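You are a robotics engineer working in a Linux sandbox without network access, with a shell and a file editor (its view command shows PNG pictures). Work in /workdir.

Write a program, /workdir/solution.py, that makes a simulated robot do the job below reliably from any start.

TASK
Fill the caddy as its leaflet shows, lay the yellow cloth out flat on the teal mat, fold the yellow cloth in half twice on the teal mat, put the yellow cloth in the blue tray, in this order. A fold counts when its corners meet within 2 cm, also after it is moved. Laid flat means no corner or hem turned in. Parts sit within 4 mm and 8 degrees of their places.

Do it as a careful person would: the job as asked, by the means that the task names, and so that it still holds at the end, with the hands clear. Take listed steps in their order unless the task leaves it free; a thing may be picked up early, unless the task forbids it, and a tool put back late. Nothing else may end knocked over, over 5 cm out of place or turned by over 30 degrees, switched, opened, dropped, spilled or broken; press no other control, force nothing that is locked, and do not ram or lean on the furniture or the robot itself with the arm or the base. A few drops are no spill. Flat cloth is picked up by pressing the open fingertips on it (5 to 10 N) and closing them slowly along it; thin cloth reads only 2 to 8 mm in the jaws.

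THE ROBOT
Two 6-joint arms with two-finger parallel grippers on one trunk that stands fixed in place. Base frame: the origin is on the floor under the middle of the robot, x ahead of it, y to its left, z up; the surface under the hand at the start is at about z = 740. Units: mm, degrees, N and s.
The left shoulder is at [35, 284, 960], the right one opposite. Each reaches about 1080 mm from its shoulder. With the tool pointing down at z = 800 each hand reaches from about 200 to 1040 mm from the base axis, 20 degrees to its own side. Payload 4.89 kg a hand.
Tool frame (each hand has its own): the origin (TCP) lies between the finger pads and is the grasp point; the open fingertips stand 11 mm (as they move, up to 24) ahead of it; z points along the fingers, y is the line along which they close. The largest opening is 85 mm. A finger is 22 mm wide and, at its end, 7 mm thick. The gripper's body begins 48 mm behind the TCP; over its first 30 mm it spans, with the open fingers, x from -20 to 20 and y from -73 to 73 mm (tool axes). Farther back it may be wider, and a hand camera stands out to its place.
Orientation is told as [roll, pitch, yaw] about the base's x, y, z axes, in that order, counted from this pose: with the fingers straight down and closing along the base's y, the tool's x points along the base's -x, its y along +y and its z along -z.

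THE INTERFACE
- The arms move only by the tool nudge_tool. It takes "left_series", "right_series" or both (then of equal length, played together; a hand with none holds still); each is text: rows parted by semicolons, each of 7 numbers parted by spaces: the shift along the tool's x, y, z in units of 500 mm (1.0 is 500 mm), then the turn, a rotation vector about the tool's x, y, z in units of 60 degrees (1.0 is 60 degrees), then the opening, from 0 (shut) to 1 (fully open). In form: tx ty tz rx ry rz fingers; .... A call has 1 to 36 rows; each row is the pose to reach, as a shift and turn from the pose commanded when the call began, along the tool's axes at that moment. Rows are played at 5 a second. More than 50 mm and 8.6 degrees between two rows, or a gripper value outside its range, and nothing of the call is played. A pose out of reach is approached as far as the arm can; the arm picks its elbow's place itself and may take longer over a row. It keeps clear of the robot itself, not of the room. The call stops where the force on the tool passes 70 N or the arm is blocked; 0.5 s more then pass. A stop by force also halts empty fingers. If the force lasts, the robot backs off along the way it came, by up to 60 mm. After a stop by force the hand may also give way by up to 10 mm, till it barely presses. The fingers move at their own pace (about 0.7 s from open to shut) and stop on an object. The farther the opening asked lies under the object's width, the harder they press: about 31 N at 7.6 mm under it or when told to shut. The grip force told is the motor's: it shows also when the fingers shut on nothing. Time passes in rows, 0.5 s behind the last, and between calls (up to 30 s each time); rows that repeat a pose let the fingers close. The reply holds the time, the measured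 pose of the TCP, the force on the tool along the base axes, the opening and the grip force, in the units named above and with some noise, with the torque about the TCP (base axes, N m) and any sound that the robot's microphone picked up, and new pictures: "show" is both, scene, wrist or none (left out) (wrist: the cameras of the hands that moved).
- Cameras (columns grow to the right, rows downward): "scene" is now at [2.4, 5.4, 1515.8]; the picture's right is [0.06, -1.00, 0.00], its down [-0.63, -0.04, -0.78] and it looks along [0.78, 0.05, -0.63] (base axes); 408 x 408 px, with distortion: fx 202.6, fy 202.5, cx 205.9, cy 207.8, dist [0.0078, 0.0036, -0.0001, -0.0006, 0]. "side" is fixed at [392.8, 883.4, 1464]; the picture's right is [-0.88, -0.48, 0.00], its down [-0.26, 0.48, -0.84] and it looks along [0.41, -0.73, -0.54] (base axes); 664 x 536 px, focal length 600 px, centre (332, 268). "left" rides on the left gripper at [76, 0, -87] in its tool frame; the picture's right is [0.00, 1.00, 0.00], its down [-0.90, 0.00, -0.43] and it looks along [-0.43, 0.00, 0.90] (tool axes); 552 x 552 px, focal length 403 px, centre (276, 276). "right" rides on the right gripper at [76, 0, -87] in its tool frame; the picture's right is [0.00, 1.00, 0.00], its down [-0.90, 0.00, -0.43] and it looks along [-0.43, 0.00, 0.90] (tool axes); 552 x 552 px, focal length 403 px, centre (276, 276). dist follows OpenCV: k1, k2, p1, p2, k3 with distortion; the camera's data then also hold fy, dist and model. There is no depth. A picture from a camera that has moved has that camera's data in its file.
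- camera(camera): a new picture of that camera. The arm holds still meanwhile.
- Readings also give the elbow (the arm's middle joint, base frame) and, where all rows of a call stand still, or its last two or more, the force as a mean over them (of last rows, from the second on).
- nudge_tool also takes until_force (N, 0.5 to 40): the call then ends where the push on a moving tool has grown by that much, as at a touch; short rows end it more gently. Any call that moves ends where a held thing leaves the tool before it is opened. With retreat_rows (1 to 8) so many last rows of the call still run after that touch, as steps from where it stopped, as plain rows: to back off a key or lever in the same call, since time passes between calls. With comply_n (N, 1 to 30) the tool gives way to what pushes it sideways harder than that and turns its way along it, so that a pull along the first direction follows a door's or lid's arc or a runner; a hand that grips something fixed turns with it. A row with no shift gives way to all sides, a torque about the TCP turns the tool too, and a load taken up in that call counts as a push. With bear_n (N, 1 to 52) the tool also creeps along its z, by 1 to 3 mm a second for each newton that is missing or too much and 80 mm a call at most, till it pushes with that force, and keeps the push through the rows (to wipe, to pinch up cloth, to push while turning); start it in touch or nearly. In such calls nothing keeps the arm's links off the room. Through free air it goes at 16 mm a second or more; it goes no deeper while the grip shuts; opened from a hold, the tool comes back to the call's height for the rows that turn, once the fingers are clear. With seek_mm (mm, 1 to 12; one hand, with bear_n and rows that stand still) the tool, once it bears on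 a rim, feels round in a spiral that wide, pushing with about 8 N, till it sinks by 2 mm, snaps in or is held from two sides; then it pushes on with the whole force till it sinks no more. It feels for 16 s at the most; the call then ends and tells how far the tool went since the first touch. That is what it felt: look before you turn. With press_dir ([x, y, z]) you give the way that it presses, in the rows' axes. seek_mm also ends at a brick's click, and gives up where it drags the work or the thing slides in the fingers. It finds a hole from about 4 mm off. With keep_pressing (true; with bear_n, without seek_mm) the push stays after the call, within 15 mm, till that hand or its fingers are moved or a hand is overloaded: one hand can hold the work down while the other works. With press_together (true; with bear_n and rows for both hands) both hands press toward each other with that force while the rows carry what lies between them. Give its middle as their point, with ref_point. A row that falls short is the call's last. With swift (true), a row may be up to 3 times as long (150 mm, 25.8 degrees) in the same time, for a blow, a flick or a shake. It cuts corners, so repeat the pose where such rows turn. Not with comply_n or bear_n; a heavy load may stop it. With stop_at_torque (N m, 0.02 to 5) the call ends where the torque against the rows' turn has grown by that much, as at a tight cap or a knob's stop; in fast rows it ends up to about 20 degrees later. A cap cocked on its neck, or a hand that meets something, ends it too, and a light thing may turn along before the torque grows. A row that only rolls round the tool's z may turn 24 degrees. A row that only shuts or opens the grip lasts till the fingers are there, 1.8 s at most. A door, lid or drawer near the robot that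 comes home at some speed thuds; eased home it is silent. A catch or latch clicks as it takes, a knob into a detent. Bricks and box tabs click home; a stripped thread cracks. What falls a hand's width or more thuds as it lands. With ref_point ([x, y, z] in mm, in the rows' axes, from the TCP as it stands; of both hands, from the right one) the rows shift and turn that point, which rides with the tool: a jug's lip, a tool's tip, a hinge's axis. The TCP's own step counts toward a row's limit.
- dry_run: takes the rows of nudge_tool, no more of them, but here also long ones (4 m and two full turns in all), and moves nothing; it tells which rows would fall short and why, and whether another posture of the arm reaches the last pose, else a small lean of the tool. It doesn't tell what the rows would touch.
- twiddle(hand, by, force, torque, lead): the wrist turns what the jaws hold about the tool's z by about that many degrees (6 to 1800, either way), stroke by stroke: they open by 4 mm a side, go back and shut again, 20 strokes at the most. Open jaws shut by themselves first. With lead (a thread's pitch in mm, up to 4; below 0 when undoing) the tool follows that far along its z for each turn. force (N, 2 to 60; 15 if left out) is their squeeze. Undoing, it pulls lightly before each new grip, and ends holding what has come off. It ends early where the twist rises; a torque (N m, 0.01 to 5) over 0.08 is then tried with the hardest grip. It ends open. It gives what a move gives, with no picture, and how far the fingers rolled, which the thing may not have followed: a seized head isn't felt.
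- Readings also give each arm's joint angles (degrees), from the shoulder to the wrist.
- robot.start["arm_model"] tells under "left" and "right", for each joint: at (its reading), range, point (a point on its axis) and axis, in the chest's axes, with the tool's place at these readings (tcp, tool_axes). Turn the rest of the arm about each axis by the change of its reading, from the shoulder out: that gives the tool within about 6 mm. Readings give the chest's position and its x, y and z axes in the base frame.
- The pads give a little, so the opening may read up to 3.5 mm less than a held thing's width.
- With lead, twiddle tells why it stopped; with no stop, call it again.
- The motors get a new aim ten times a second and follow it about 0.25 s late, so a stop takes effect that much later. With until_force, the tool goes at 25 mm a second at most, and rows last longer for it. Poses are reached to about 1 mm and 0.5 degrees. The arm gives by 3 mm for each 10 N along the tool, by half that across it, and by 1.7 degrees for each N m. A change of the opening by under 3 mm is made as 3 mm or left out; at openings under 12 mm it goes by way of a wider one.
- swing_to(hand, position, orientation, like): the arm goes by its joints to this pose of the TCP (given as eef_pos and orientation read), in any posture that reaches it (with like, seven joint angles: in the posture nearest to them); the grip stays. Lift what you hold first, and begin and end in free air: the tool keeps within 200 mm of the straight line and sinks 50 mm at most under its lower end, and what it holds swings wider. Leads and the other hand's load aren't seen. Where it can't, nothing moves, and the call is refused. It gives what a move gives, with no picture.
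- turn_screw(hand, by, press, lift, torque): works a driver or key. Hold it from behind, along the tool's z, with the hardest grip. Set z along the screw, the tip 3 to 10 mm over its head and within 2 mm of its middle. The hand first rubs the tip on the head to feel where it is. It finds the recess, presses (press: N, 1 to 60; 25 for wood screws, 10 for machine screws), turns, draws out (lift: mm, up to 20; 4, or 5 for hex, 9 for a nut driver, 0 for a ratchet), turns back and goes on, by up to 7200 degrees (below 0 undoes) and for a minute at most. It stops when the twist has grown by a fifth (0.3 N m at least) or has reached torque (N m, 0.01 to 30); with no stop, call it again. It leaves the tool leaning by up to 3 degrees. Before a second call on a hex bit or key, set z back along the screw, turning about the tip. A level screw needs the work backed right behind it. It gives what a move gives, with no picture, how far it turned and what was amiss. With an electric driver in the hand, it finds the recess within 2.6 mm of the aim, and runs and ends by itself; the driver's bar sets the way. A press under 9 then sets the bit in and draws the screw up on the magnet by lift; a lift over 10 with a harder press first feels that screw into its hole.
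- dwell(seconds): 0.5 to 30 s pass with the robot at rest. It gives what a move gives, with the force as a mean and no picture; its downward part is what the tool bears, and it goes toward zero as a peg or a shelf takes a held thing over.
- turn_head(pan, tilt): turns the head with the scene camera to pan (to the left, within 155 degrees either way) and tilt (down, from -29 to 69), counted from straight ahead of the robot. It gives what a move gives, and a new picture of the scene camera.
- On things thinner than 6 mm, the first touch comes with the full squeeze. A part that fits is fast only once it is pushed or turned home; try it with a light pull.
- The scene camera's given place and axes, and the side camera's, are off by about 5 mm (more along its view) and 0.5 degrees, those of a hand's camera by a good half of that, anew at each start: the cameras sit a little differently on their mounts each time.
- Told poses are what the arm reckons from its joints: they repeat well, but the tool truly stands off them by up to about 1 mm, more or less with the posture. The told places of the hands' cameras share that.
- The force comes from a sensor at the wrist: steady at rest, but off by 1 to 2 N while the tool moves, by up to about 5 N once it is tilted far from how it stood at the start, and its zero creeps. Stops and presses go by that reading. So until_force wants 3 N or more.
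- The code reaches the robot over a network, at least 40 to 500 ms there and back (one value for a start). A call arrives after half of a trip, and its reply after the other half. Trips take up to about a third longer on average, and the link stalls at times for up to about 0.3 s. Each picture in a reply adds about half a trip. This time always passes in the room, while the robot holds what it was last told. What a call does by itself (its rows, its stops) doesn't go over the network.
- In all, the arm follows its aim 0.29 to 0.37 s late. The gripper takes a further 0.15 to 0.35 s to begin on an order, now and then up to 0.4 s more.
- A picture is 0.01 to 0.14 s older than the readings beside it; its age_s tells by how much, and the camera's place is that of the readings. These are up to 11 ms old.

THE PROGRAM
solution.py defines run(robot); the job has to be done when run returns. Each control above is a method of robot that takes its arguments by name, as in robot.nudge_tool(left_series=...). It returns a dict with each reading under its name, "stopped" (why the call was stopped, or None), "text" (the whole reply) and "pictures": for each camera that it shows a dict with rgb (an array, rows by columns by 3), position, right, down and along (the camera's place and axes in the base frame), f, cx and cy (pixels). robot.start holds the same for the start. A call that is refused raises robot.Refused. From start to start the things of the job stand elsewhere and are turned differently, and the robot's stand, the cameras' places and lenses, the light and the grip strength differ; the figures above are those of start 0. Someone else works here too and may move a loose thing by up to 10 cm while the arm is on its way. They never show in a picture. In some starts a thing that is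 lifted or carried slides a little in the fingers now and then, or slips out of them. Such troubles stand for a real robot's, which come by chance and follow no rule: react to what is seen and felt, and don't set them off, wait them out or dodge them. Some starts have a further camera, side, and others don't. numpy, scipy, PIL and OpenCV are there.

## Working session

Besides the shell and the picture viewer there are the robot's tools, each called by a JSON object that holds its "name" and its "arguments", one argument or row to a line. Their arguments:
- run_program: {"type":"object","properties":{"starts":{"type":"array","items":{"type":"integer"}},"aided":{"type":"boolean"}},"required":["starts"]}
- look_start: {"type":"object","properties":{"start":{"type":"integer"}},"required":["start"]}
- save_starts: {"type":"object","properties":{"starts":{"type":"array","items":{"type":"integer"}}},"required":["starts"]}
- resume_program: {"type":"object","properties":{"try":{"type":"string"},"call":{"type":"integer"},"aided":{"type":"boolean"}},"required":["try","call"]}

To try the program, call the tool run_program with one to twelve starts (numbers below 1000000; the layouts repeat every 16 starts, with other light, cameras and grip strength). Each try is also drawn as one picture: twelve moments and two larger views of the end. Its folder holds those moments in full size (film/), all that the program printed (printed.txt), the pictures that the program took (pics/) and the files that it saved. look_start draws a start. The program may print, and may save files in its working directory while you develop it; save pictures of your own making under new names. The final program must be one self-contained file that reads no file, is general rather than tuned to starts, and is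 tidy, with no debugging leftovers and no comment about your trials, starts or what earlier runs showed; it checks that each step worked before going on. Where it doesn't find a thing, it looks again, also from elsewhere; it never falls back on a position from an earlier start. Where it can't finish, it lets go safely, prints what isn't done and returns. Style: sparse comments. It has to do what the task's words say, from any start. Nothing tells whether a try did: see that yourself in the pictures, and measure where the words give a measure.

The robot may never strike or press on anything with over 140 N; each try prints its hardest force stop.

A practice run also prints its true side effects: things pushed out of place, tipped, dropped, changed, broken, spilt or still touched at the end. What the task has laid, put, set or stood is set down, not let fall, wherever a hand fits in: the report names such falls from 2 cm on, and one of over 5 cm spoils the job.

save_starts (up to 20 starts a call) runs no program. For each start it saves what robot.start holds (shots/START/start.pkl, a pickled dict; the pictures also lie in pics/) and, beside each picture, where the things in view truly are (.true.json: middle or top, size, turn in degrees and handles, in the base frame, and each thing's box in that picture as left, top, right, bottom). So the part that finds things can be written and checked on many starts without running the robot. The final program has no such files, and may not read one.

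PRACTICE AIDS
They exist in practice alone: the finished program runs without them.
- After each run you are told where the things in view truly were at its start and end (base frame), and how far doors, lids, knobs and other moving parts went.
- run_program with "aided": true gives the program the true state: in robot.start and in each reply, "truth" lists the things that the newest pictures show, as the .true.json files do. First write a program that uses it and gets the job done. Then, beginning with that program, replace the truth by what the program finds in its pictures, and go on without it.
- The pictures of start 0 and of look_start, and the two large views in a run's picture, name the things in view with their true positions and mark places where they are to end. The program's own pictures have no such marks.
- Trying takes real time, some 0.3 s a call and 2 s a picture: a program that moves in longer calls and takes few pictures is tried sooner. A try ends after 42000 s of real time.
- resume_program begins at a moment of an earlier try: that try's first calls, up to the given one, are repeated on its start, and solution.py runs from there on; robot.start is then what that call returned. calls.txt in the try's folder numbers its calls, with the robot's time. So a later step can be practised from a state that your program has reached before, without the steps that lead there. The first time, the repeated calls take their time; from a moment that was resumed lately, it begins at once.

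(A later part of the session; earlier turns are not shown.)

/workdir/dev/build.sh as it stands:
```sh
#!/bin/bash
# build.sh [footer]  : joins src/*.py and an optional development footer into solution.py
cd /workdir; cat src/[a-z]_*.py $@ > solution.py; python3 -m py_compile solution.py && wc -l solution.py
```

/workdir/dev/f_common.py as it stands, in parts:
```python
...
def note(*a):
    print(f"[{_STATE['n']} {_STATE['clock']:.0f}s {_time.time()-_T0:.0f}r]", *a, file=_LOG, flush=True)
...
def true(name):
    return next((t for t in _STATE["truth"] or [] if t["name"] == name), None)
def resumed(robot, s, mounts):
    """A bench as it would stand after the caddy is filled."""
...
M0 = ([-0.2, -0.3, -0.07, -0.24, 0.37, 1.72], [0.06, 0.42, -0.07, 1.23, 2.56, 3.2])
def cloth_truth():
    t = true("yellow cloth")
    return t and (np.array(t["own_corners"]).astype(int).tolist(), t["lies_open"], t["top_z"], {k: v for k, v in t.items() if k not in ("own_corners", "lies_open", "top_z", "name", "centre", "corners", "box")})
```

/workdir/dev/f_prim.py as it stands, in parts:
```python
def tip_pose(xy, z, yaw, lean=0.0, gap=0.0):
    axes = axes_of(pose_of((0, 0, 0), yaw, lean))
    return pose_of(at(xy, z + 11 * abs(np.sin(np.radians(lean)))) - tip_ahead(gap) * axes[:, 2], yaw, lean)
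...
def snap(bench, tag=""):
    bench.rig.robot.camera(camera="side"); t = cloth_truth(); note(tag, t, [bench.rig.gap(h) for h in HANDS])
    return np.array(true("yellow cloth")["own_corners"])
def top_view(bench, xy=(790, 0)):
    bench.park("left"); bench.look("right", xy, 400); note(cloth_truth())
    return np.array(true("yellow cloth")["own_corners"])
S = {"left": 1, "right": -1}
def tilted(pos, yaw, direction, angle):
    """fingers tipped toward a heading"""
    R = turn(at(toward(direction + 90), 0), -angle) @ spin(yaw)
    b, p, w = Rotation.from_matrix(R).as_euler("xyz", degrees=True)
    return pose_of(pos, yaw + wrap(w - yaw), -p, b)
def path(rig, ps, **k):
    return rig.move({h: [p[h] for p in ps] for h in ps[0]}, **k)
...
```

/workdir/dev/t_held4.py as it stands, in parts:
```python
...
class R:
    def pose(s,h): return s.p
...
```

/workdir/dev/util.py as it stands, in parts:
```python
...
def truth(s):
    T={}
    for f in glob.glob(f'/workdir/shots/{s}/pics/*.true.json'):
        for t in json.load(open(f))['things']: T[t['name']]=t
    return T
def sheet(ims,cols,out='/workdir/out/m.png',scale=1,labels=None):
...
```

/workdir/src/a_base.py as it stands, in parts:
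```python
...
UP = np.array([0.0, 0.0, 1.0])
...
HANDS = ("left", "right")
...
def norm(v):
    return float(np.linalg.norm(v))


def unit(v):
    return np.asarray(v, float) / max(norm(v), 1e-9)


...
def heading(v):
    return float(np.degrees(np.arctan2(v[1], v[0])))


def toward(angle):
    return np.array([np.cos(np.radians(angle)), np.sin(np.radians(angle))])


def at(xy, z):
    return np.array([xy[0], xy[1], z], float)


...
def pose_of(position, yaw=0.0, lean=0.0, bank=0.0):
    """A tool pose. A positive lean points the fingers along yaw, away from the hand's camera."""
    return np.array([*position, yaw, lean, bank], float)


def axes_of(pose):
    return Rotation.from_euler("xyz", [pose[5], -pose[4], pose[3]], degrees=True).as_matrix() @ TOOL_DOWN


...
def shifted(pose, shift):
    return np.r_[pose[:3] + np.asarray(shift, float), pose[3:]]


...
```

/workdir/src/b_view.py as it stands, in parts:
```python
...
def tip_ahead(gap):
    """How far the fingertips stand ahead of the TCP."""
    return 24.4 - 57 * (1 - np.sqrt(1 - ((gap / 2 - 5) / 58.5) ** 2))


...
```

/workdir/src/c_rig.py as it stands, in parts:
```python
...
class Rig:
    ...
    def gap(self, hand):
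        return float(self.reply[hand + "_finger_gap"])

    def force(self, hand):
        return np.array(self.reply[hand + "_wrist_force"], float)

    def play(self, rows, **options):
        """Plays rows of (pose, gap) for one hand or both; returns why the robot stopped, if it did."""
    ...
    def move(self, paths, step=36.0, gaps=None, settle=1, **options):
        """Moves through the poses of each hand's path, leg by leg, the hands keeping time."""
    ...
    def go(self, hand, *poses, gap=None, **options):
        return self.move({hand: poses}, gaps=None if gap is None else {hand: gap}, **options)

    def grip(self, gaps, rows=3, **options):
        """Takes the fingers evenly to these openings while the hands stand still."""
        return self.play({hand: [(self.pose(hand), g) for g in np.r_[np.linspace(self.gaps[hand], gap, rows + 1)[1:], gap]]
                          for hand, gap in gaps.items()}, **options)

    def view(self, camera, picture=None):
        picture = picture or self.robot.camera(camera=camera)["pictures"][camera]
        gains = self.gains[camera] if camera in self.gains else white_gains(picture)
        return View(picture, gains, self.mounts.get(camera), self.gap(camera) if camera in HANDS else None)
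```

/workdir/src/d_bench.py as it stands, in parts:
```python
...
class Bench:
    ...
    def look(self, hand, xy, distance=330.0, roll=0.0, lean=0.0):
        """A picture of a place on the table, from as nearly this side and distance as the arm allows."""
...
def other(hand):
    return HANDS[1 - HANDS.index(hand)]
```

View /workdir/out/m.png

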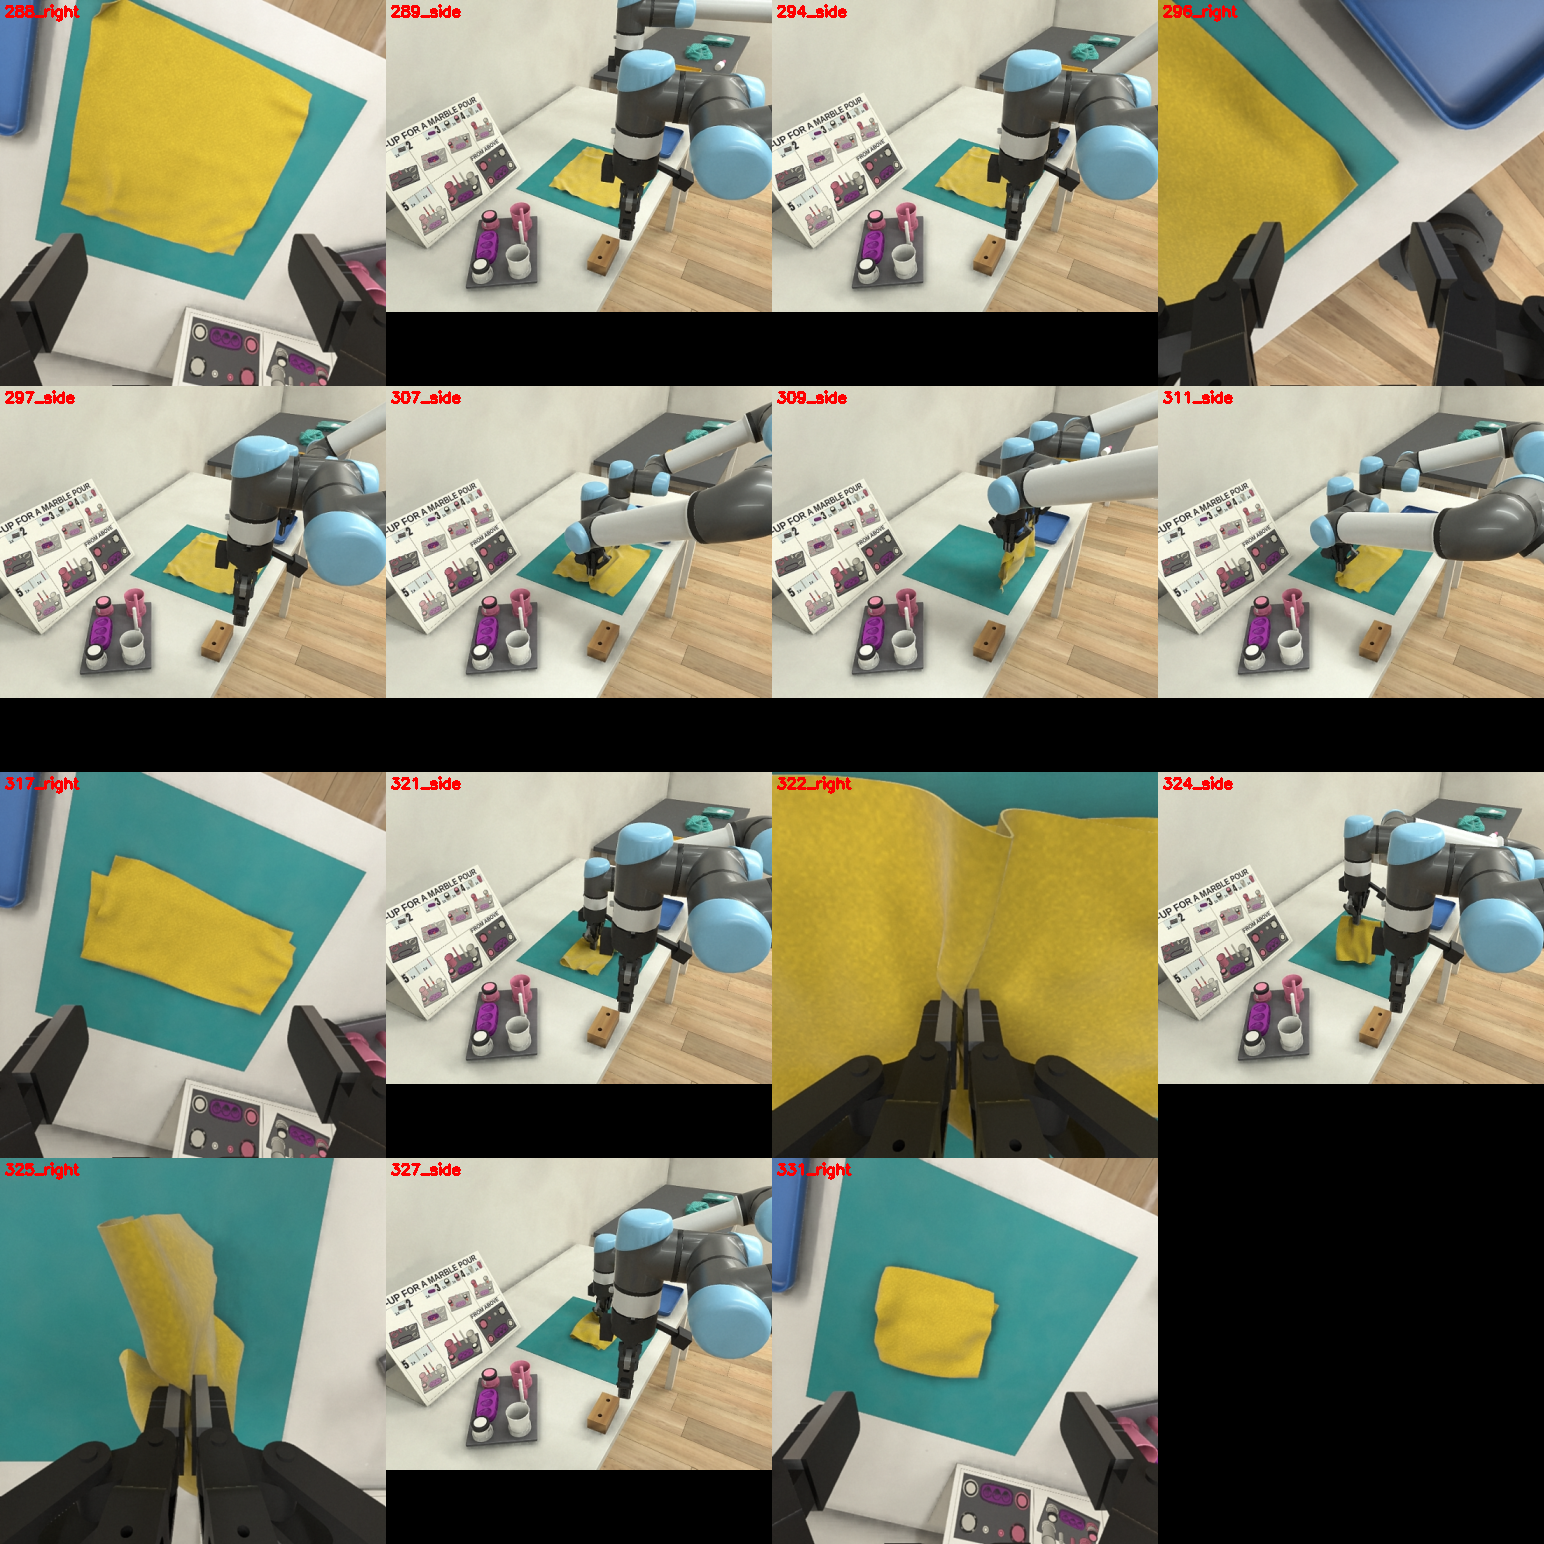

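```bash
cd /workdir && cat > dev/f_x.py <<'EOF'
def iron(bench, hand, corner, out, yaw, inside=80, force=7, bank=0.0, g0=14, g1=82, n=10):
    rig = bench.rig; u = toward(out)
    start = corner - (inside - g0 / 2) * u
    down = tip_pose(start, 742, yaw, 0, g0)
    if bank: down = tilted(down[:3], yaw, out, bank)
    rig.go(hand, shifted(down, 60 * UP), shifted(down, 12 * UP), gap=g0, settle=2)
    rig.go(hand, shifted(down, -3 * UP), step=4, until_force=3)
    here = rig.pose(hand); gs = np.r_[g0, g0, np.linspace(g0, g1, n + 1), g1, g1]
    r = [(shifted(here, at(u * (a - g0) / 2, tip_ahead(a) - tip_ahead(g0))), g) for a, g in zip(np.r_[g0, gs], gs)]
    rig.play({hand: r}, bear_n=force, press_dir=list(-UP @ axes_of(down)))
    note("iron", hand, rig.pose(hand) - here, rig.force(hand), rig.reply[hand + "_ft_torque"], rig.gap(hand), rig.reply["stopped"])
    rig.go(hand, shifted(rig.pose(hand), 80 * UP), settle=2); rig.view(hand); note(cloth_truth())
    return np.array(true("yellow cloth")["own_corners"])[:, :2]
def exp_a(bench):
    rig = bench.rig; rig.gaps = {"left": 0, "right": 0}
    rig.grip({"left": 56, "right": 56}, rows=1)
    rig.move({h: [shifted(rig.pose(h), 90 * UP)] for h in HANDS}, step=20, settle=2)
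    rig.view("left"); rig.view("right"); c = snap(bench)[:, :2]
    c = iron(bench, "left", c[1] + 12 * toward(45), 45, -45)
    rig.go("left", pose_of((760, 300, 900), -45))
    c = iron(bench, "right", c[2] + 12 * toward(-45), -45, 45)
    c = iron(bench, "right", c[3] + 22 * toward(-135), -135, 135, bank=0.5)
    c = iron(bench, "right", c[3] + 8 * toward(-135), -135, 135, bank=0.5, force=12)
    rig.go("right", pose_of((700, -330, 900), 90))
    c = iron(bench, "left", c[0] + 12 * toward(135), 135, -135, bank=0.5)
    top_view(bench)
def exp_b(bench):
    rig = bench.rig; h = "right"
    c = snap(bench)[:, :2]
    for xy, d, roll, lean in (((745, 140), 170, -30, 15), ((745, 140), 170, 150, -20), ((745, -130), 170, -25, 20)):
        bench.look(h, np.array(xy, float), d, roll, lean)
    for f, xy, shift in ((2, (790, 105), (-15, 0, 0)), (2, (770, -105), (15, 0, 0))):
        down = tip_pose(xy, 743, 0)
        rig.go(h, shifted(down, 60 * UP), shifted(down, 10 * UP), gap=0, settle=3)
        rig.go(h, shifted(down, -3 * UP), step=2, until_force=2)
        here = rig.pose(h); note("touch", here - down, rig.force(h))
        rig.go(h, shifted(here, shift), step=3, settle=2); note(rig.force(h))
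        rig.go(h, shifted(rig.pose(h), 70 * UP), settle=2); rig.view(h); note(cloth_truth())
def run(robot):
  try:
    bench = resumed(robot, 0, M0); note("start", robot.start["clock"], _time.time())
    (exp_a if robot.start["clock"] < 600 else exp_b)(bench); note("end", _time.time())
  except Exception:
        note(_tb.format_exc()); print(_tb.format_exc()[-600:])
EOF
dev/build.sh dev/f_common.py dev/f_prim.py dev/f_x.py
```

```text
1257 solution.py
```

{"name": "resume_program", "arguments": {
  "try": "012_start0",
  "call": 213,
  "aided": true
}}

```text
start 0: the program ran to its end; ended at 617 s after 35 calls; force stops 0; side effects: none; picture: runs/019_start0/film.png
truly, at the start (base frame, mm): pouring caddy middle [871.0, 415.0, 762.0], turned 125.0 degrees; three-well mould middle [823.0, -18.0, 750.0], turned 68.0 degrees; pink silicone cup middle [654.0, -118.0, 773.0], turned -98.0 degrees; pink mica pot middle [838.0, 134.0, 762.0], turned 105.0 degrees; pink stirring rod middle [633.0, 283.0, 800.0], turned 4.0 degrees; white silicone cup middle [962.0, 85.0, 773.0], turned 92.0 degrees; white mica pot middle [765.0, 91.0, 762.0], turned -23.0 degrees; white stirring rod middle [629.0, 339.0, 800.0], turned 4.0 degrees; yellow cloth middle [979.0, -329.0, 760.0], its own corners [[910.0, -360.0, 743.0], [994.0, -433.0, 750.0], [1000.0, -312.0, 784.0], [946.0, -191.0, 741.0]], 27% lying open; teal mat top [820.0, 0.0, 742.0], turned -90.0 degrees; pour tray top [730.0, -335.0, 744.0], turned -90.0 degrees; rod block middle [631.0, 311.0, 757.0], turned -86.0 degrees; blue tray middle [730.0, -335.0, 751.0], turned -90.0 degrees
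truly, at the end (base frame, mm): pouring caddy middle [872.0, 413.0, 762.0], turned 125.0 degrees; three-well mould middle [909.0, 440.0, 760.0], turned 125.0 degrees; pink silicone cup middle [882.0, 325.0, 783.0], turned -74.0 degrees; pink mica pot middle [959.0, 369.0, 772.0], turned 103.0 degrees; pink stirring rod middle [844.0, 365.0, 807.0], turned 56.0 degrees; white silicone cup middle [792.0, 454.0, 783.0], turned 78.0 degrees; white mica pot middle [862.0, 511.0, 772.0], turned -18.0 degrees; white stirring rod middle [818.0, 404.0, 807.0], turned 18.0 degrees; yellow cloth middle [820.0, 18.0, 743.0], its own corners [[675.0, 164.0, 743.0], [952.0, 153.0, 743.0], [960.0, -122.0, 743.0], [673.0, -129.0, 749.0]], 96% lying open; teal mat top [820.0, 0.0, 742.0], turned -90.0 degrees; rod block middle [631.0, 311.0, 757.0], turned -86.0 degrees; blue tray middle [730.0, -335.0, 751.0], turned -90.0 degrees
```

{"name": "resume_program", "arguments": {
  "try": "016_start0",
  "call": 264,
  "aided": true
}}

```text
start 0: the program ran to its end; ended at 680 s after 19 calls; force stops 0; side effects: none; picture: runs/020_start0/film.png
truly, at the start (base frame, mm): pouring caddy middle [871.0, 415.0, 762.0], turned 125.0 degrees; three-well mould middle [823.0, -18.0, 750.0], turned 68.0 degrees; pink silicone cup middle [654.0, -118.0, 773.0], turned -98.0 degrees; pink mica pot middle [838.0, 134.0, 762.0], turned 105.0 degrees; pink stirring rod middle [633.0, 283.0, 800.0], turned 4.0 degrees; white silicone cup middle [962.0, 85.0, 773.0], turned 92.0 degrees; white mica pot middle [765.0, 91.0, 762.0], turned -23.0 degrees; white stirring rod middle [629.0, 339.0, 800.0], turned 4.0 degrees; yellow cloth middle [979.0, -329.0, 760.0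], its own corners [[910.0, -360.0, 743.0], [994.0, -433.0, 750.0], [1000.0, -312.0, 784.0], [946.0, -191.0, 741.0]], 27% lying open; teal mat top [820.0, 0.0, 742.0], turned -90.0 degrees; pour tray top [730.0, -335.0, 744.0], turned -90.0 degrees; rod block middle [631.0, 311.0, 757.0], turned -86.0 degrees; blue tray middle [730.0, -335.0, 751.0], turned -90.0 degrees
truly, at the end (base frame, mm): pouring caddy middle [872.0, 413.0, 762.0], turned 125.0 degrees; three-well mould middle [909.0, 440.0, 760.0], turned 125.0 degrees; pink silicone cup middle [882.0, 325.0, 783.0], turned -74.0 degrees; pink mica pot middle [959.0, 369.0, 772.0], turned 103.0 degrees; pink stirring rod middle [844.0, 365.0, 807.0], turned 56.0 degrees; white silicone cup middle [792.0, 454.0, 783.0], turned 78.0 degrees; white mica pot middle [862.0, 511.0, 772.0], turned -18.0 degrees; white stirring rod middle [818.0, 404.0, 807.0], turned 18.0 degrees; yellow cloth middle [805.0, 11.0, 745.0], its own corners [[740.0, 153.0, 743.0], [722.0, 136.0, 743.0], [773.0, -152.0, 745.0], [740.0, -128.0, 756.0]], 51% lying open; teal mat top [820.0, 0.0, 742.0], turned -90.0 degrees; pour tray top [730.0, -335.0, 744.0], turned -90.0 degrees; blue tray middle [730.0, -335.0, 751.0], turned -90.0 degrees; rod block middle [631.0, 311.0, 757.0], turned -86.0 degrees
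```

```bash
cd /workdir; cut -c1-250 runs/019_start0/log.txt runs/020_start0/log.txt; python3 - <<'EOF'
import sys; sys.path.insert(0,'dev')
from util import *
fs=[f for r in ('019','020') for f in sorted(glob.glob(f'runs/{r}_start0/pics/*.png')) if 'side' not in f and '/000' not in f]
sheet(fs,5,scale=.65,labels=[f[5:8]+' '+f.split('/')[-1][:-4] for f in fs])
EOF
```

```text
[0 0s 1r] start 541.2 1798823069.846887
[5 546s 19r]  ([[670, 137, 743], [929, 132, 743], [928, -127, 743], [678, -128, 762]], 0.91, 762.0, {}) [56.1, 56.1]
[8 556s 42r] iron left [ 24.7  23.6 -21.1  -0.    0.2   0.1] [0.4 0.4 6.1] [0.05, -0.08, 0.0] 86.4 None
[10 558s 46r] ([[702, 164, 743], [959, 164, 743], [962, -108, 743], [702, -100, 762]], 0.93, 762.0, {})
[14 570s 63r] iron right [ 3.3 -5.  -1.8  0.   0.2  0. ] [-0.9  1.3  4.4] [-0.01, -0.05, -0.03] 41.1 None
[16 571s 67r] ([[702, 164, 743], [959, 164, 743], [971, -112, 745], [702, -100, 762]], 0.93, 762.0, {})
[19 582s 87r] iron right [-23.4 -23.6 -12.8   0.   -0.2  -0.7] [1.3 1.5 8.8] [0.07, -0.12, -0.01] 83.6 None
[21 583s 91r] ([[701, 164, 743], [959, 164, 743], [970, -113, 743], [684, -118, 752]], 0.95, 759.0, {})
[24 592s 111r] iron right [-22.8 -23.5 -16.5   0.1   0.   -0.3] [-0.6  0.7  9.3] [-0.01, 0.01, 0.0] 85.3 None
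[26 593s 115r] ([[690, 153, 743], [952, 153, 743], [961, -122, 743], [673, -130, 749]], 0.95, 758.0, {})
[30 606s 139r] iron left [-22.7  23.2 -13.2   0.1  -0.2   0.8] [ 1.  -1.6  8.8] [-0.11, -0.13, 0.0] 83.6 None
[32 608s 142r] ([[675, 164, 743], [952, 153, 743], [960, -122, 743], [673, -129, 749]], 0.96, 757.0, {})
[35 616s 149r] ([[675, 164, 743], [952, 153, 743], [960, -122, 743], [673, -129, 749]], 0.96, 757.0, {})
[35 616s 149r] end 1798823217.7691078
[0 0s 166r] start 639.8 1798823414.2128346
[1 0s 167r]  ([[758, 155, 743], [738, 140, 743], [757, -149, 744], [726, -123, 754]], 0.5, 768.0, {}) [85.3, 84.7]
[11 666s 192r] touch [ 0.   -0.2   1.01 -0.1   0.1   0.  ] [-0.8 -0.8  1.6]
[12 668s 200r] [-0.1 -0.6  0. ]
[14 670s 203r] ([[741, 153, 743], [722, 137, 743], [758, -150, 744], [726, -125, 754]], 0.51, 767.0, {})
[16 676s 211r] touch [ 0.   -0.1   1.11 -0.1   0.1   0.  ] [-0.6 -0.9  1.5]
[17 678s 219r] [-0.8 -0.1  0.6]
[19 680s 223r] ([[740, 153, 743], [722, 136, 743], [773, -152, 745], [740, -128, 756]], 0.51, 767.0, {})
[19 680s 223r] end 1798823471.7249694
```

View /workdir/out/m.png

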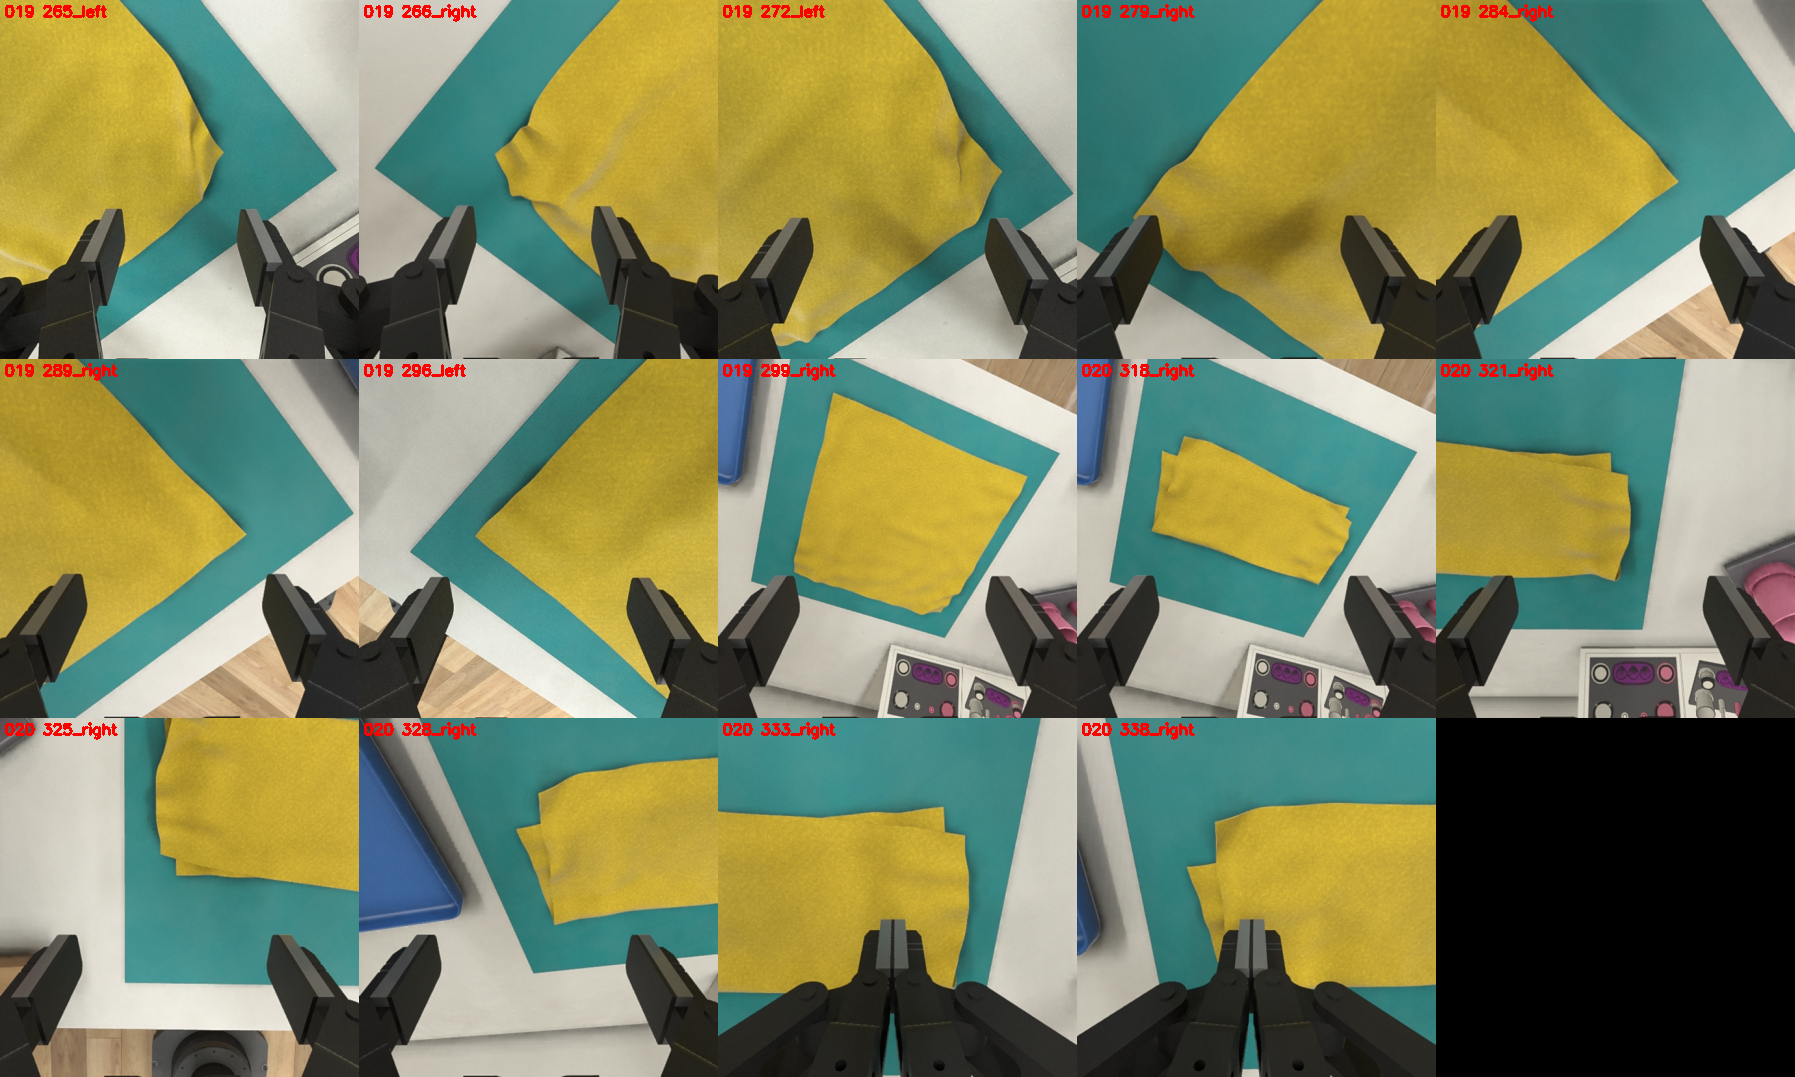

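```bash
cd /workdir && cat >> dev/f_prim.py <<'EOF'
def corners(bench, tag=""):
    bench.rig.robot.camera(camera="side"); t = true("yellow cloth"); c = np.array(t["own_corners"])
    d = lambda i, j: round(norm(c[i] - c[j]))
    note(tag, c.astype(int).tolist(), t["lies_open"], t["top_z"], "d01,12,23,30,02,13", d(0, 1), d(1, 2), d(2, 3), d(3, 0), d(0, 2), d(1, 3), [bench.rig.gap(h) for h in HANDS])
    return c[:, :2]
def touch(bench, hand, down, gap, top=4):
    rig = bench.rig
    rig.go(hand, shifted(down, 60 * UP), shifted(down, (top + 6) * UP), gap=gap, settle=2)
    rig.go(hand, shifted(down, -3 * UP), step=4, until_force=3)
    note("touch", hand, (rig.pose(hand) - down)[:3], rig.force(hand), rig.reply[hand + "_ft_torque"])
def pull(bench, hand, tip, out, yaw, lean, pin_yaw):
    rig = bench.rig; u = toward(out); o = other(hand)
    touch(bench, o, tip_pose(tip - 230 * u, 742, pin_yaw), 0)
    rig.grip({o: 0}, rows=3, bear_n=12, keep_pressing=True)
    down = tip_pose(tip - 9 * u, 742, yaw, lean)
    rig.go(hand, shifted(down, at(-25 * u, 60)), shifted(down, at(-15 * u, 22)), gap=0, settle=2)
    rig.go(hand, shifted(down, 5 * UP), step=6)
    rig.go(hand, shifted(down, -3 * UP), step=4, until_force=3); here = rig.pose(hand)
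    rig.go(hand, here, shifted(here, at(42 * u, 0)), step=5, bear_n=4, press_dir=list(-UP @ axes_of(down)))
    note("pull", rig.pose(hand) - down, rig.force(hand), rig.force(o), rig.reply["stopped"])
    rig.move({h: [shifted(rig.pose(h), 80 * UP)] for h in HANDS}, gaps={h: 56 for h in HANDS}, settle=2); rig.view(hand)
def pinch_both(bench, downs, gap=50, force=8, rows=6):
    rig = bench.rig
    rig.move({h: [shifted(d, 70 * UP), shifted(d, 10 * UP)] for h, d in downs.items()}, gaps={h: gap for h in downs}, settle=2)
    for h, d in downs.items():
        rig.go(h, shifted(d, -3 * UP), step=4, until_force=3)
    rig.grip({h: gap for h in downs}, rows=3, bear_n=force)
    note("pressed", [((rig.pose(h) - d)[2], rig.force(h), rig.reply[h + "_ft_torque"]) for h, d in downs.items()])
    rig.grip({h: 0 for h in downs}, rows=rows, bear_n=force)
    note("pinched", [((rig.pose(h) - d)[:3], rig.force(h), rig.gap(h)) for h, d in downs.items()])
EOF
cat > dev/f_x.py <<'EOF'
def run(robot):
  try:
    bench = resumed(robot, 0, M0); rig = bench.rig
    c = corners(bench)
    rig.go("right", pose_of((760, -60, 900), 45)); rig.go("left", pose_of((850, 250, 900), -45, 10))
    pull(bench, "left", c[1], 45, -45, 18, 45)
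    c = corners(bench, "pulled")
    a, b = (c[0] + c[1]) / 2, (c[2] + c[3]) / 2; e = unit(a - b); m = (a + b) / 2; w = heading(e) - 90; half = 112
    rig.move({"right": [pose_of((800, -110, 880), 90)], "left": [pose_of((820, 170, 880), -90)]})
    pinch_both(bench, {h: tip_pose(m + half * S[h] * e, 742, w - 90 * S[h], 0, 50) for h in HANDS})
    corners(bench, "pinched"); rig.view("left"); rig.view("right")
    def both(x, z): return {h: pose_of((x, half * S[h], z), -90 * S[h]) for h in HANDS}
    path(rig, [both(820, 860), both(830, 925), both(870, 920)], step=20, settle=2); corners(bench, "up")
    path(rig, [both(780, 868), both(720, 800), both(690, 775)], step=18, settle=2); corners(bench, "down")
    rig.grip({"left": 30, "right": 30}, rows=1)
    rig.move({h: [shifted(rig.pose(h), (-10, 0, 120))] for h in HANDS}, step=20)
    top_view(bench, (760, 0)); c = corners(bench, "fold 1")
    h = "right"; m = c.mean(0) - (70, 0); w = heading(c[0] + c[1] - c[2] - c[3]) - 90
    pinch_both(bench, {h: tip_pose(m, 742, w, 0, 50)}); corners(bench, "pinched"); rig.view(h)
    rig.go(h, pose_of((*m, 860)), pose_of((*m, 940)), pose_of((m[0], 130, 935)), step=20, settle=2); corners(bench, "up"); rig.view(h)
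    rig.go(h, pose_of((m[0], 10, 868)), pose_of((m[0], -55, 800)), pose_of((m[0], -85, 778)), step=18, settle=2); corners(bench, "down")
    rig.grip({h: 30}, rows=1); rig.go(h, shifted(rig.pose(h), (0, -10, 120)))
    top_view(bench, (760, 0)); corners(bench, "fold 2")
  except Exception:
        note(_tb.format_exc()); print(_tb.format_exc()[-600:])
EOF
dev/build.sh dev/f_common.py dev/f_prim.py dev/f_x.py; tail -1 runs/019_start0/calls.txt
cat > dev/sh.py <<'EOF'
import sys,os; sys.path.insert(0,'/workdir/dev')
from util import *
# sh.py RUN [cols scale]: the run's pictures, side views cropped to the mat
d=sorted(glob.glob(f'/workdir/runs/{sys.argv[1]}*'))[0]; a=sys.argv[2:]
fs=[f for f in sorted(glob.glob(d+'/pics/*.png'),key=lambda f:int(os.path.basename(f).split('_')[0])) if not os.path.basename(f).startswith('000')]
if len(a)>2: fs=eval(f'fs[{a[2]}]') if ':' in a[2] else [fs[int(i)] for i in a[2].split(',')]
ims=[np.array(Image.open(f).convert('RGB')) for f in fs]
ims=[cv2.resize(i[150:400,220:470] if 'side' in f else i,(552,552),interpolation=cv2.INTER_CUBIC) for f,i in zip(fs,ims)]
sheet(ims,int(a[0]) if a else 6,scale=float(a[1]) if len(a)>1 else .55,labels=[os.path.basename(f)[:-4] for f in fs])
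EOF
```

```text
1268 solution.py
248 616.7 s camera
```

{"name": "resume_program", "arguments": {
  "try": "019_start0",
  "call": 248,
  "aided": true
}}

```text
start 0: the program ran to its end; ended at 707 s after 48 calls; force stops 0; side effects: none; picture: runs/021_start0/film.png
truly, at the start (base frame, mm): pouring caddy middle [871.0, 415.0, 762.0], turned 125.0 degrees; three-well mould middle [823.0, -18.0, 750.0], turned 68.0 degrees; pink silicone cup middle [654.0, -118.0, 773.0], turned -98.0 degrees; pink mica pot middle [838.0, 134.0, 762.0], turned 105.0 degrees; pink stirring rod middle [633.0, 283.0, 800.0], turned 4.0 degrees; white silicone cup middle [962.0, 85.0, 773.0], turned 92.0 degrees; white mica pot middle [765.0, 91.0, 762.0], turned -23.0 degrees; white stirring rod middle [629.0, 339.0, 800.0], turned 4.0 degrees; yellow cloth middle [979.0, -329.0, 760.0], its own corners [[910.0, -360.0, 743.0], [994.0, -433.0, 750.0], [1000.0, -312.0, 784.0], [946.0, -191.0, 741.0]], 27% lying open; teal mat top [820.0, 0.0, 742.0], turned -90.0 degrees; pour tray top [730.0, -335.0, 744.0], turned -90.0 degrees; rod block middle [631.0, 311.0, 757.0], turned -86.0 degrees; blue tray middle [730.0, -335.0, 751.0], turned -90.0 degrees
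truly, at the end (base frame, mm): pouring caddy middle [872.0, 413.0, 762.0], turned 125.0 degrees; three-well mould middle [909.0, 440.0, 760.0], turned 125.0 degrees; pink silicone cup middle [882.0, 325.0, 783.0], turned -74.0 degrees; pink mica pot middle [959.0, 369.0, 772.0], turned 103.0 degrees; pink stirring rod middle [844.0, 365.0, 807.0], turned 56.0 degrees; white silicone cup middle [792.0, 454.0, 783.0], turned 78.0 degrees; white mica pot middle [862.0, 511.0, 772.0], turned -18.0 degrees; white stirring rod middle [818.0, 404.0, 807.0], turned 18.0 degrees; yellow cloth middle [735.0, -27.0, 755.0], its own corners [[718.0, 32.0, 752.0], [752.0, 45.0, 776.0], [797.0, -15.0, 743.0], [697.0, 26.0, 743.0]], 21% lying open; teal mat top [820.0, 0.0, 742.0], turned -90.0 degrees; pour tray top [730.0, -335.0, 744.0], turned -90.0 degrees; rod block middle [631.0, 311.0, 757.0], turned -86.0 degrees; blue tray middle [730.0, -335.0, 751.0], turned -90.0 degrees
```

```bash
cd /workdir; cut -c1-280 runs/021_start0/log.txt | sed 's/array//g; s/np.float64//g'; python3 dev/sh.py 021
```

```text
[1 0s 159r]  [[675, 164, 743], [952, 153, 743], [960, -122, 743], [673, -129, 749]] 0.96 757.0 d01,12,23,30,02,13 277 275 287 293 404 397 [84.7, 85.3]
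[5 626s 168r] touch right [0.43 0.43 1.61] [-0.1  0.3  1.2] [-0.06, -0.05, 0.01]
[10 637s 200r] pull [29.65 28.68  0.29  0.1   0.3  -0.1 ] [-2.  -1.2  5. ] [-0.8 -1.3 12.4] None
[13 639s 204r] pulled [[683, 164, 743], [962, 162, 743], [962, -116, 743], [676, -127, 749]] 0.94 753.0 d01,12,23,30,02,13 279 278 286 291 395 407 [56.4, 56.1]
[18 650s 221r] pressed [((0.6346209232638103), ([-1.8,  1. ,  8.8]), [0.01, 0.11, 0.01]), ((1.5346209232637875), ([-1.3, -0.9,  7.9]), [0.02, 0.06, 0.03])]
[19 658s 253r] pinched [(([ 0.77, -0.44,  4.03]), ([-0.1,  0.7,  8.2]), 3.1), (([ 0.63, -0.06,  5.03]), ([ 0.7, -0.9,  7.4]), 7.1)]
[20 658s 254r] pinched [[707, 168, 743], [944, 163, 743], [945, -120, 743], [696, -124, 749]] 0.82 770.0 d01,12,23,30,02,13 237 283 249 292 374 379 [3.1, 7.1]
[24 660s 265r] up [[728, 176, 743], [914, 165, 743], [947, -111, 743], [688, -113, 750]] 0.77 812.0 d01,12,23,30,02,13 186 278 259 292 361 358 [2.0, 0.0]
[26 664s 282r] down [[714, 184, 743], [788, 156, 744], [920, -29, 743], [689, -105, 750]] 0.54 773.0 d01,12,23,30,02,13 79 227 243 290 296 279 [2.0, 0.0]
[31 676s 299r] ([[715, 184, 743], [791, 158, 744], [920, -29, 743], [689, -105, 750]], 0.56, 767.0, {})
[32 676s 299r] fold 1 [[715, 184, 743], [791, 158, 744], [920, -29, 743], [689, -105, 750]] 0.56 767.0 d01,12,23,30,02,13 80 227 243 290 296 282 [85.3, 85.3]
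[35 683s 312r] pressed [((2.434620923263765), ([-1.9, -0.9,  8.7]), [0.0, -0.03, 0.0])]
[36 691s 357r] pinched [(([0.95, 0.  , 5.93]), ([ 0.2, -0.9,  7.3]), 7.1)]
[37 691s 358r] pinched [[699, 162, 743], [775, 155, 744], [904, -34, 743], [675, -84, 750]] 0.49 774.0 d01,12,23,30,02,13 76 229 234 247 284 259 [85.3, 7.1]
[40 696s 385r] up [[731, 141, 786], [760, 164, 782], [778, 38, 743], [653, 125, 767]] 0.12 926.0 d01,12,23,30,02,13 37 133 154 82 121 115 [85.3, 3.7]
[43 701s 418r] down [[718, 30, 754], [748, 41, 779], [797, -15, 743], [698, 25, 743]] 0.19 791.0 d01,12,23,30,02,13 41 83 107 23 92 64 [85.3, 3.7]
[47 707s 434r] ([[718, 32, 752], [752, 45, 776], [797, -15, 743], [697, 26, 743]], 0.21, 789.0, {})
[48 707s 434r] fold 2 [[718, 32, 752], [752, 45, 776], [797, -15, 743], [697, 26, 743]] 0.21 789.0 d01,12,23,30,02,13 44 82 108 24 92 67 [85.3, 85.3]
```

View /workdir/out/m.png

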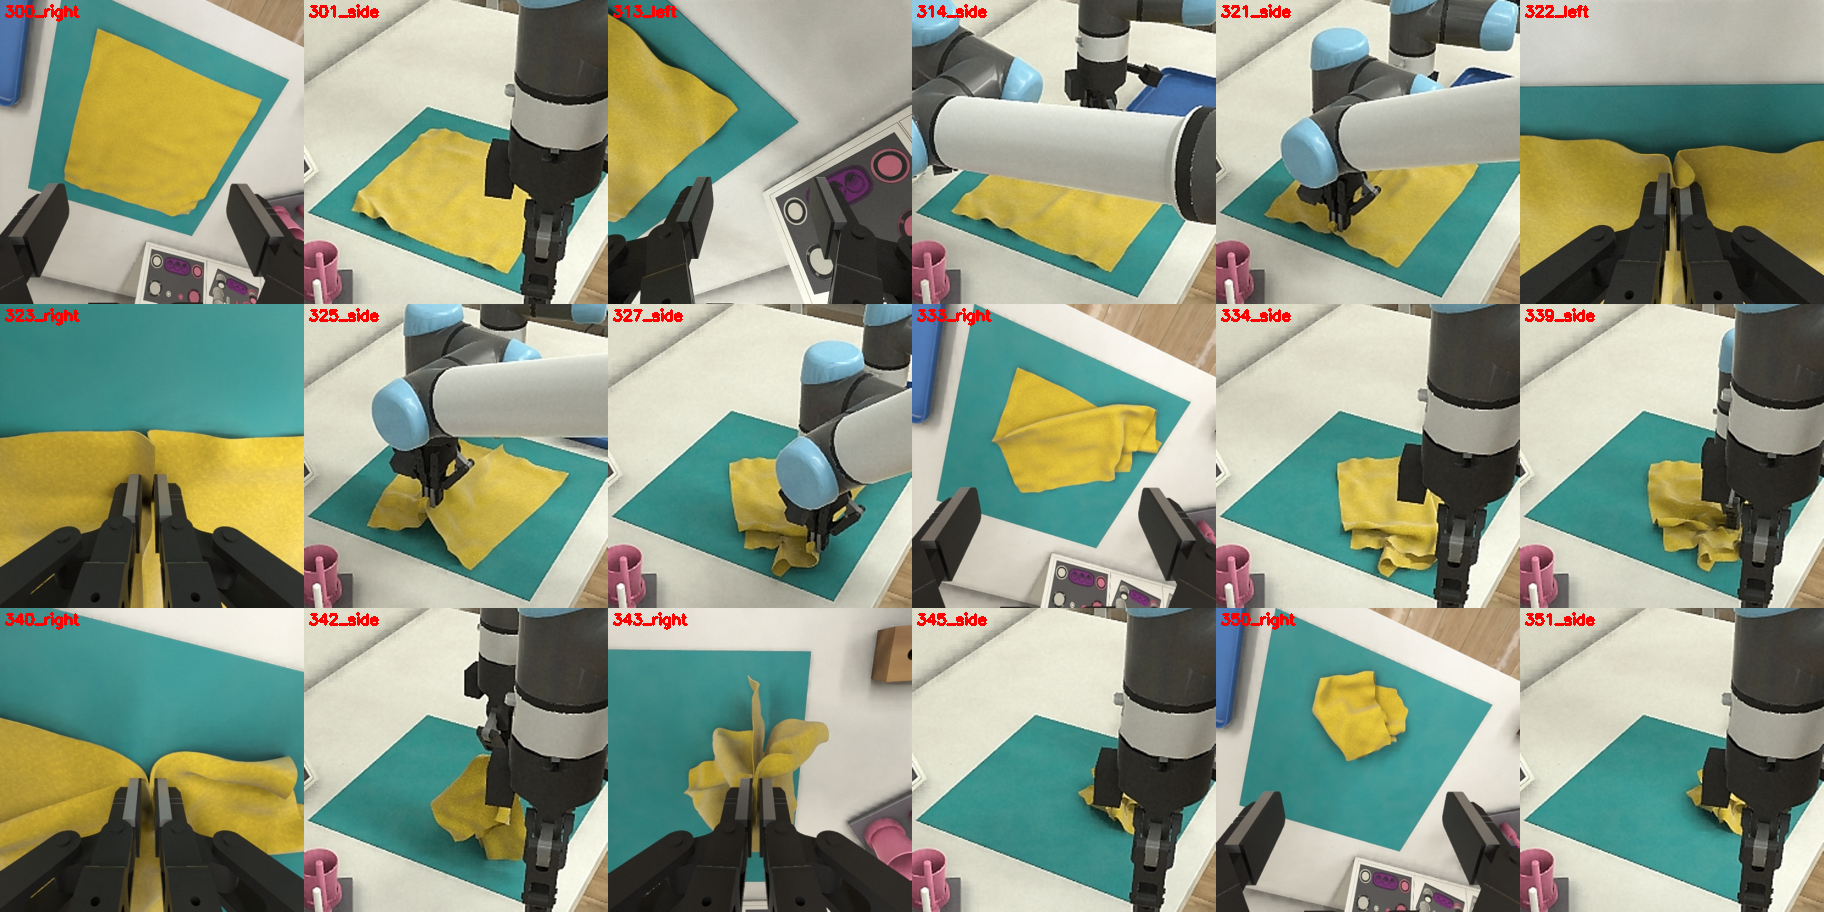

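```bash
cd /workdir && python3 - <<'EOF'
import sys; sys.path.insert(0,'dev')
from util import *
ims=[np.array(Image.open(f).convert('RGB'))[200:480,136:416] for f in ('runs/021_start0/pics/322_left.png','runs/021_start0/pics/323_right.png','runs/021_start0/pics/340_right.png','runs/016_start0/pics/322_right.png')]
sheet(ims,4,scale=1.7)
for l in open('runs/021_start0/truth.jsonl'):
    r=json.loads(l)
    if r['n'] in (18,19,23,36,39): print(r['n'],r['opts'],r['stopped'],r['say'],{k:v for k,v in r.items() if 'grip' in k or 'torque' in k or 'pos' in k or 'orien' in k})
EOF
```

```text
18 {'bear_n': 8} None [] {'left_eef_pos': [823.1, 132.5, 763.6], 'left_orientation': [0.0, -0.2, -90.6], 'left_ft_torque': [0.01, 0.11, 0.01], 'left_gripper_force': 1.9, 'right_eef_pos': [820.1, -91.3, 764.5], 'right_orientation': [-0.1, -0.1, 89.5], 'right_ft_torque': [0.02, 0.06, 0.03], 'right_gripper_force': 1.3}
19 {'bear_n': 8} None [] {'left_eef_pos': [822.9, 132.3, 767.0], 'left_orientation': [0.2, -0.4, -90.6], 'left_ft_torque': [0.02, -0.03, 0.01], 'left_gripper_force': 5.7, 'right_eef_pos': [820.0, -91.3, 768.0], 'right_orientation': [-0.5, -0.2, 89.4], 'right_ft_torque': [0.04, -0.02, 0.01], 'right_gripper_force': 4.0}
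23 {} stopped in row 3 (right hand): the held thing left the tool; the commanded pose is now the measured one ['stopped in row 3 (right hand): the held thing left the tool; the commanded pose is now the measured one'] {'left_eef_pos': [821.2, 121.4, 814.5], 'left_orientation': [0.0, 0.1, -90.1], 'left_ft_torque': [-0.03, 0.0, 0.01], 'left_gripper_force': 30.6, 'right_eef_pos': [819.8, -103.1, 813.8], 'right_orientation': [0.3, -0.1, 89.5], 'right_ft_torque': [0.06, 0.02, -0.02], 'right_gripper_force': 25.3}
36 {'bear_n': 8} None [] {'left_eef_pos': [539.6, 419.6, 1020.0], 'left_orientation': [-0.2, 0.0, 16.2], 'left_ft_torque': [-0.01, 0.01, 0.01], 'left_gripper_force': 0.0, 'right_eef_pos': [709.7, 52.0, 768.9], 'right_orientation': [0.3, -0.1, 12.1], 'right_ft_torque': [0.02, -0.11, -0.01], 'right_gripper_force': 4.7}
39 {} None [] {'left_eef_pos': [539.7, 419.7, 1019.9], 'left_orientation': [-0.2, 0.0, 16.3], 'left_ft_torque': [0.04, -0.01, 0.02], 'left_gripper_force': 0.1, 'right_eef_pos': [707.9, 130.4, 930.1], 'right_orientation': [0.0, 0.3, 0.1], 'right_ft_torque': [0.09, -0.02, 0.03], 'right_gripper_force': 31.0}
```

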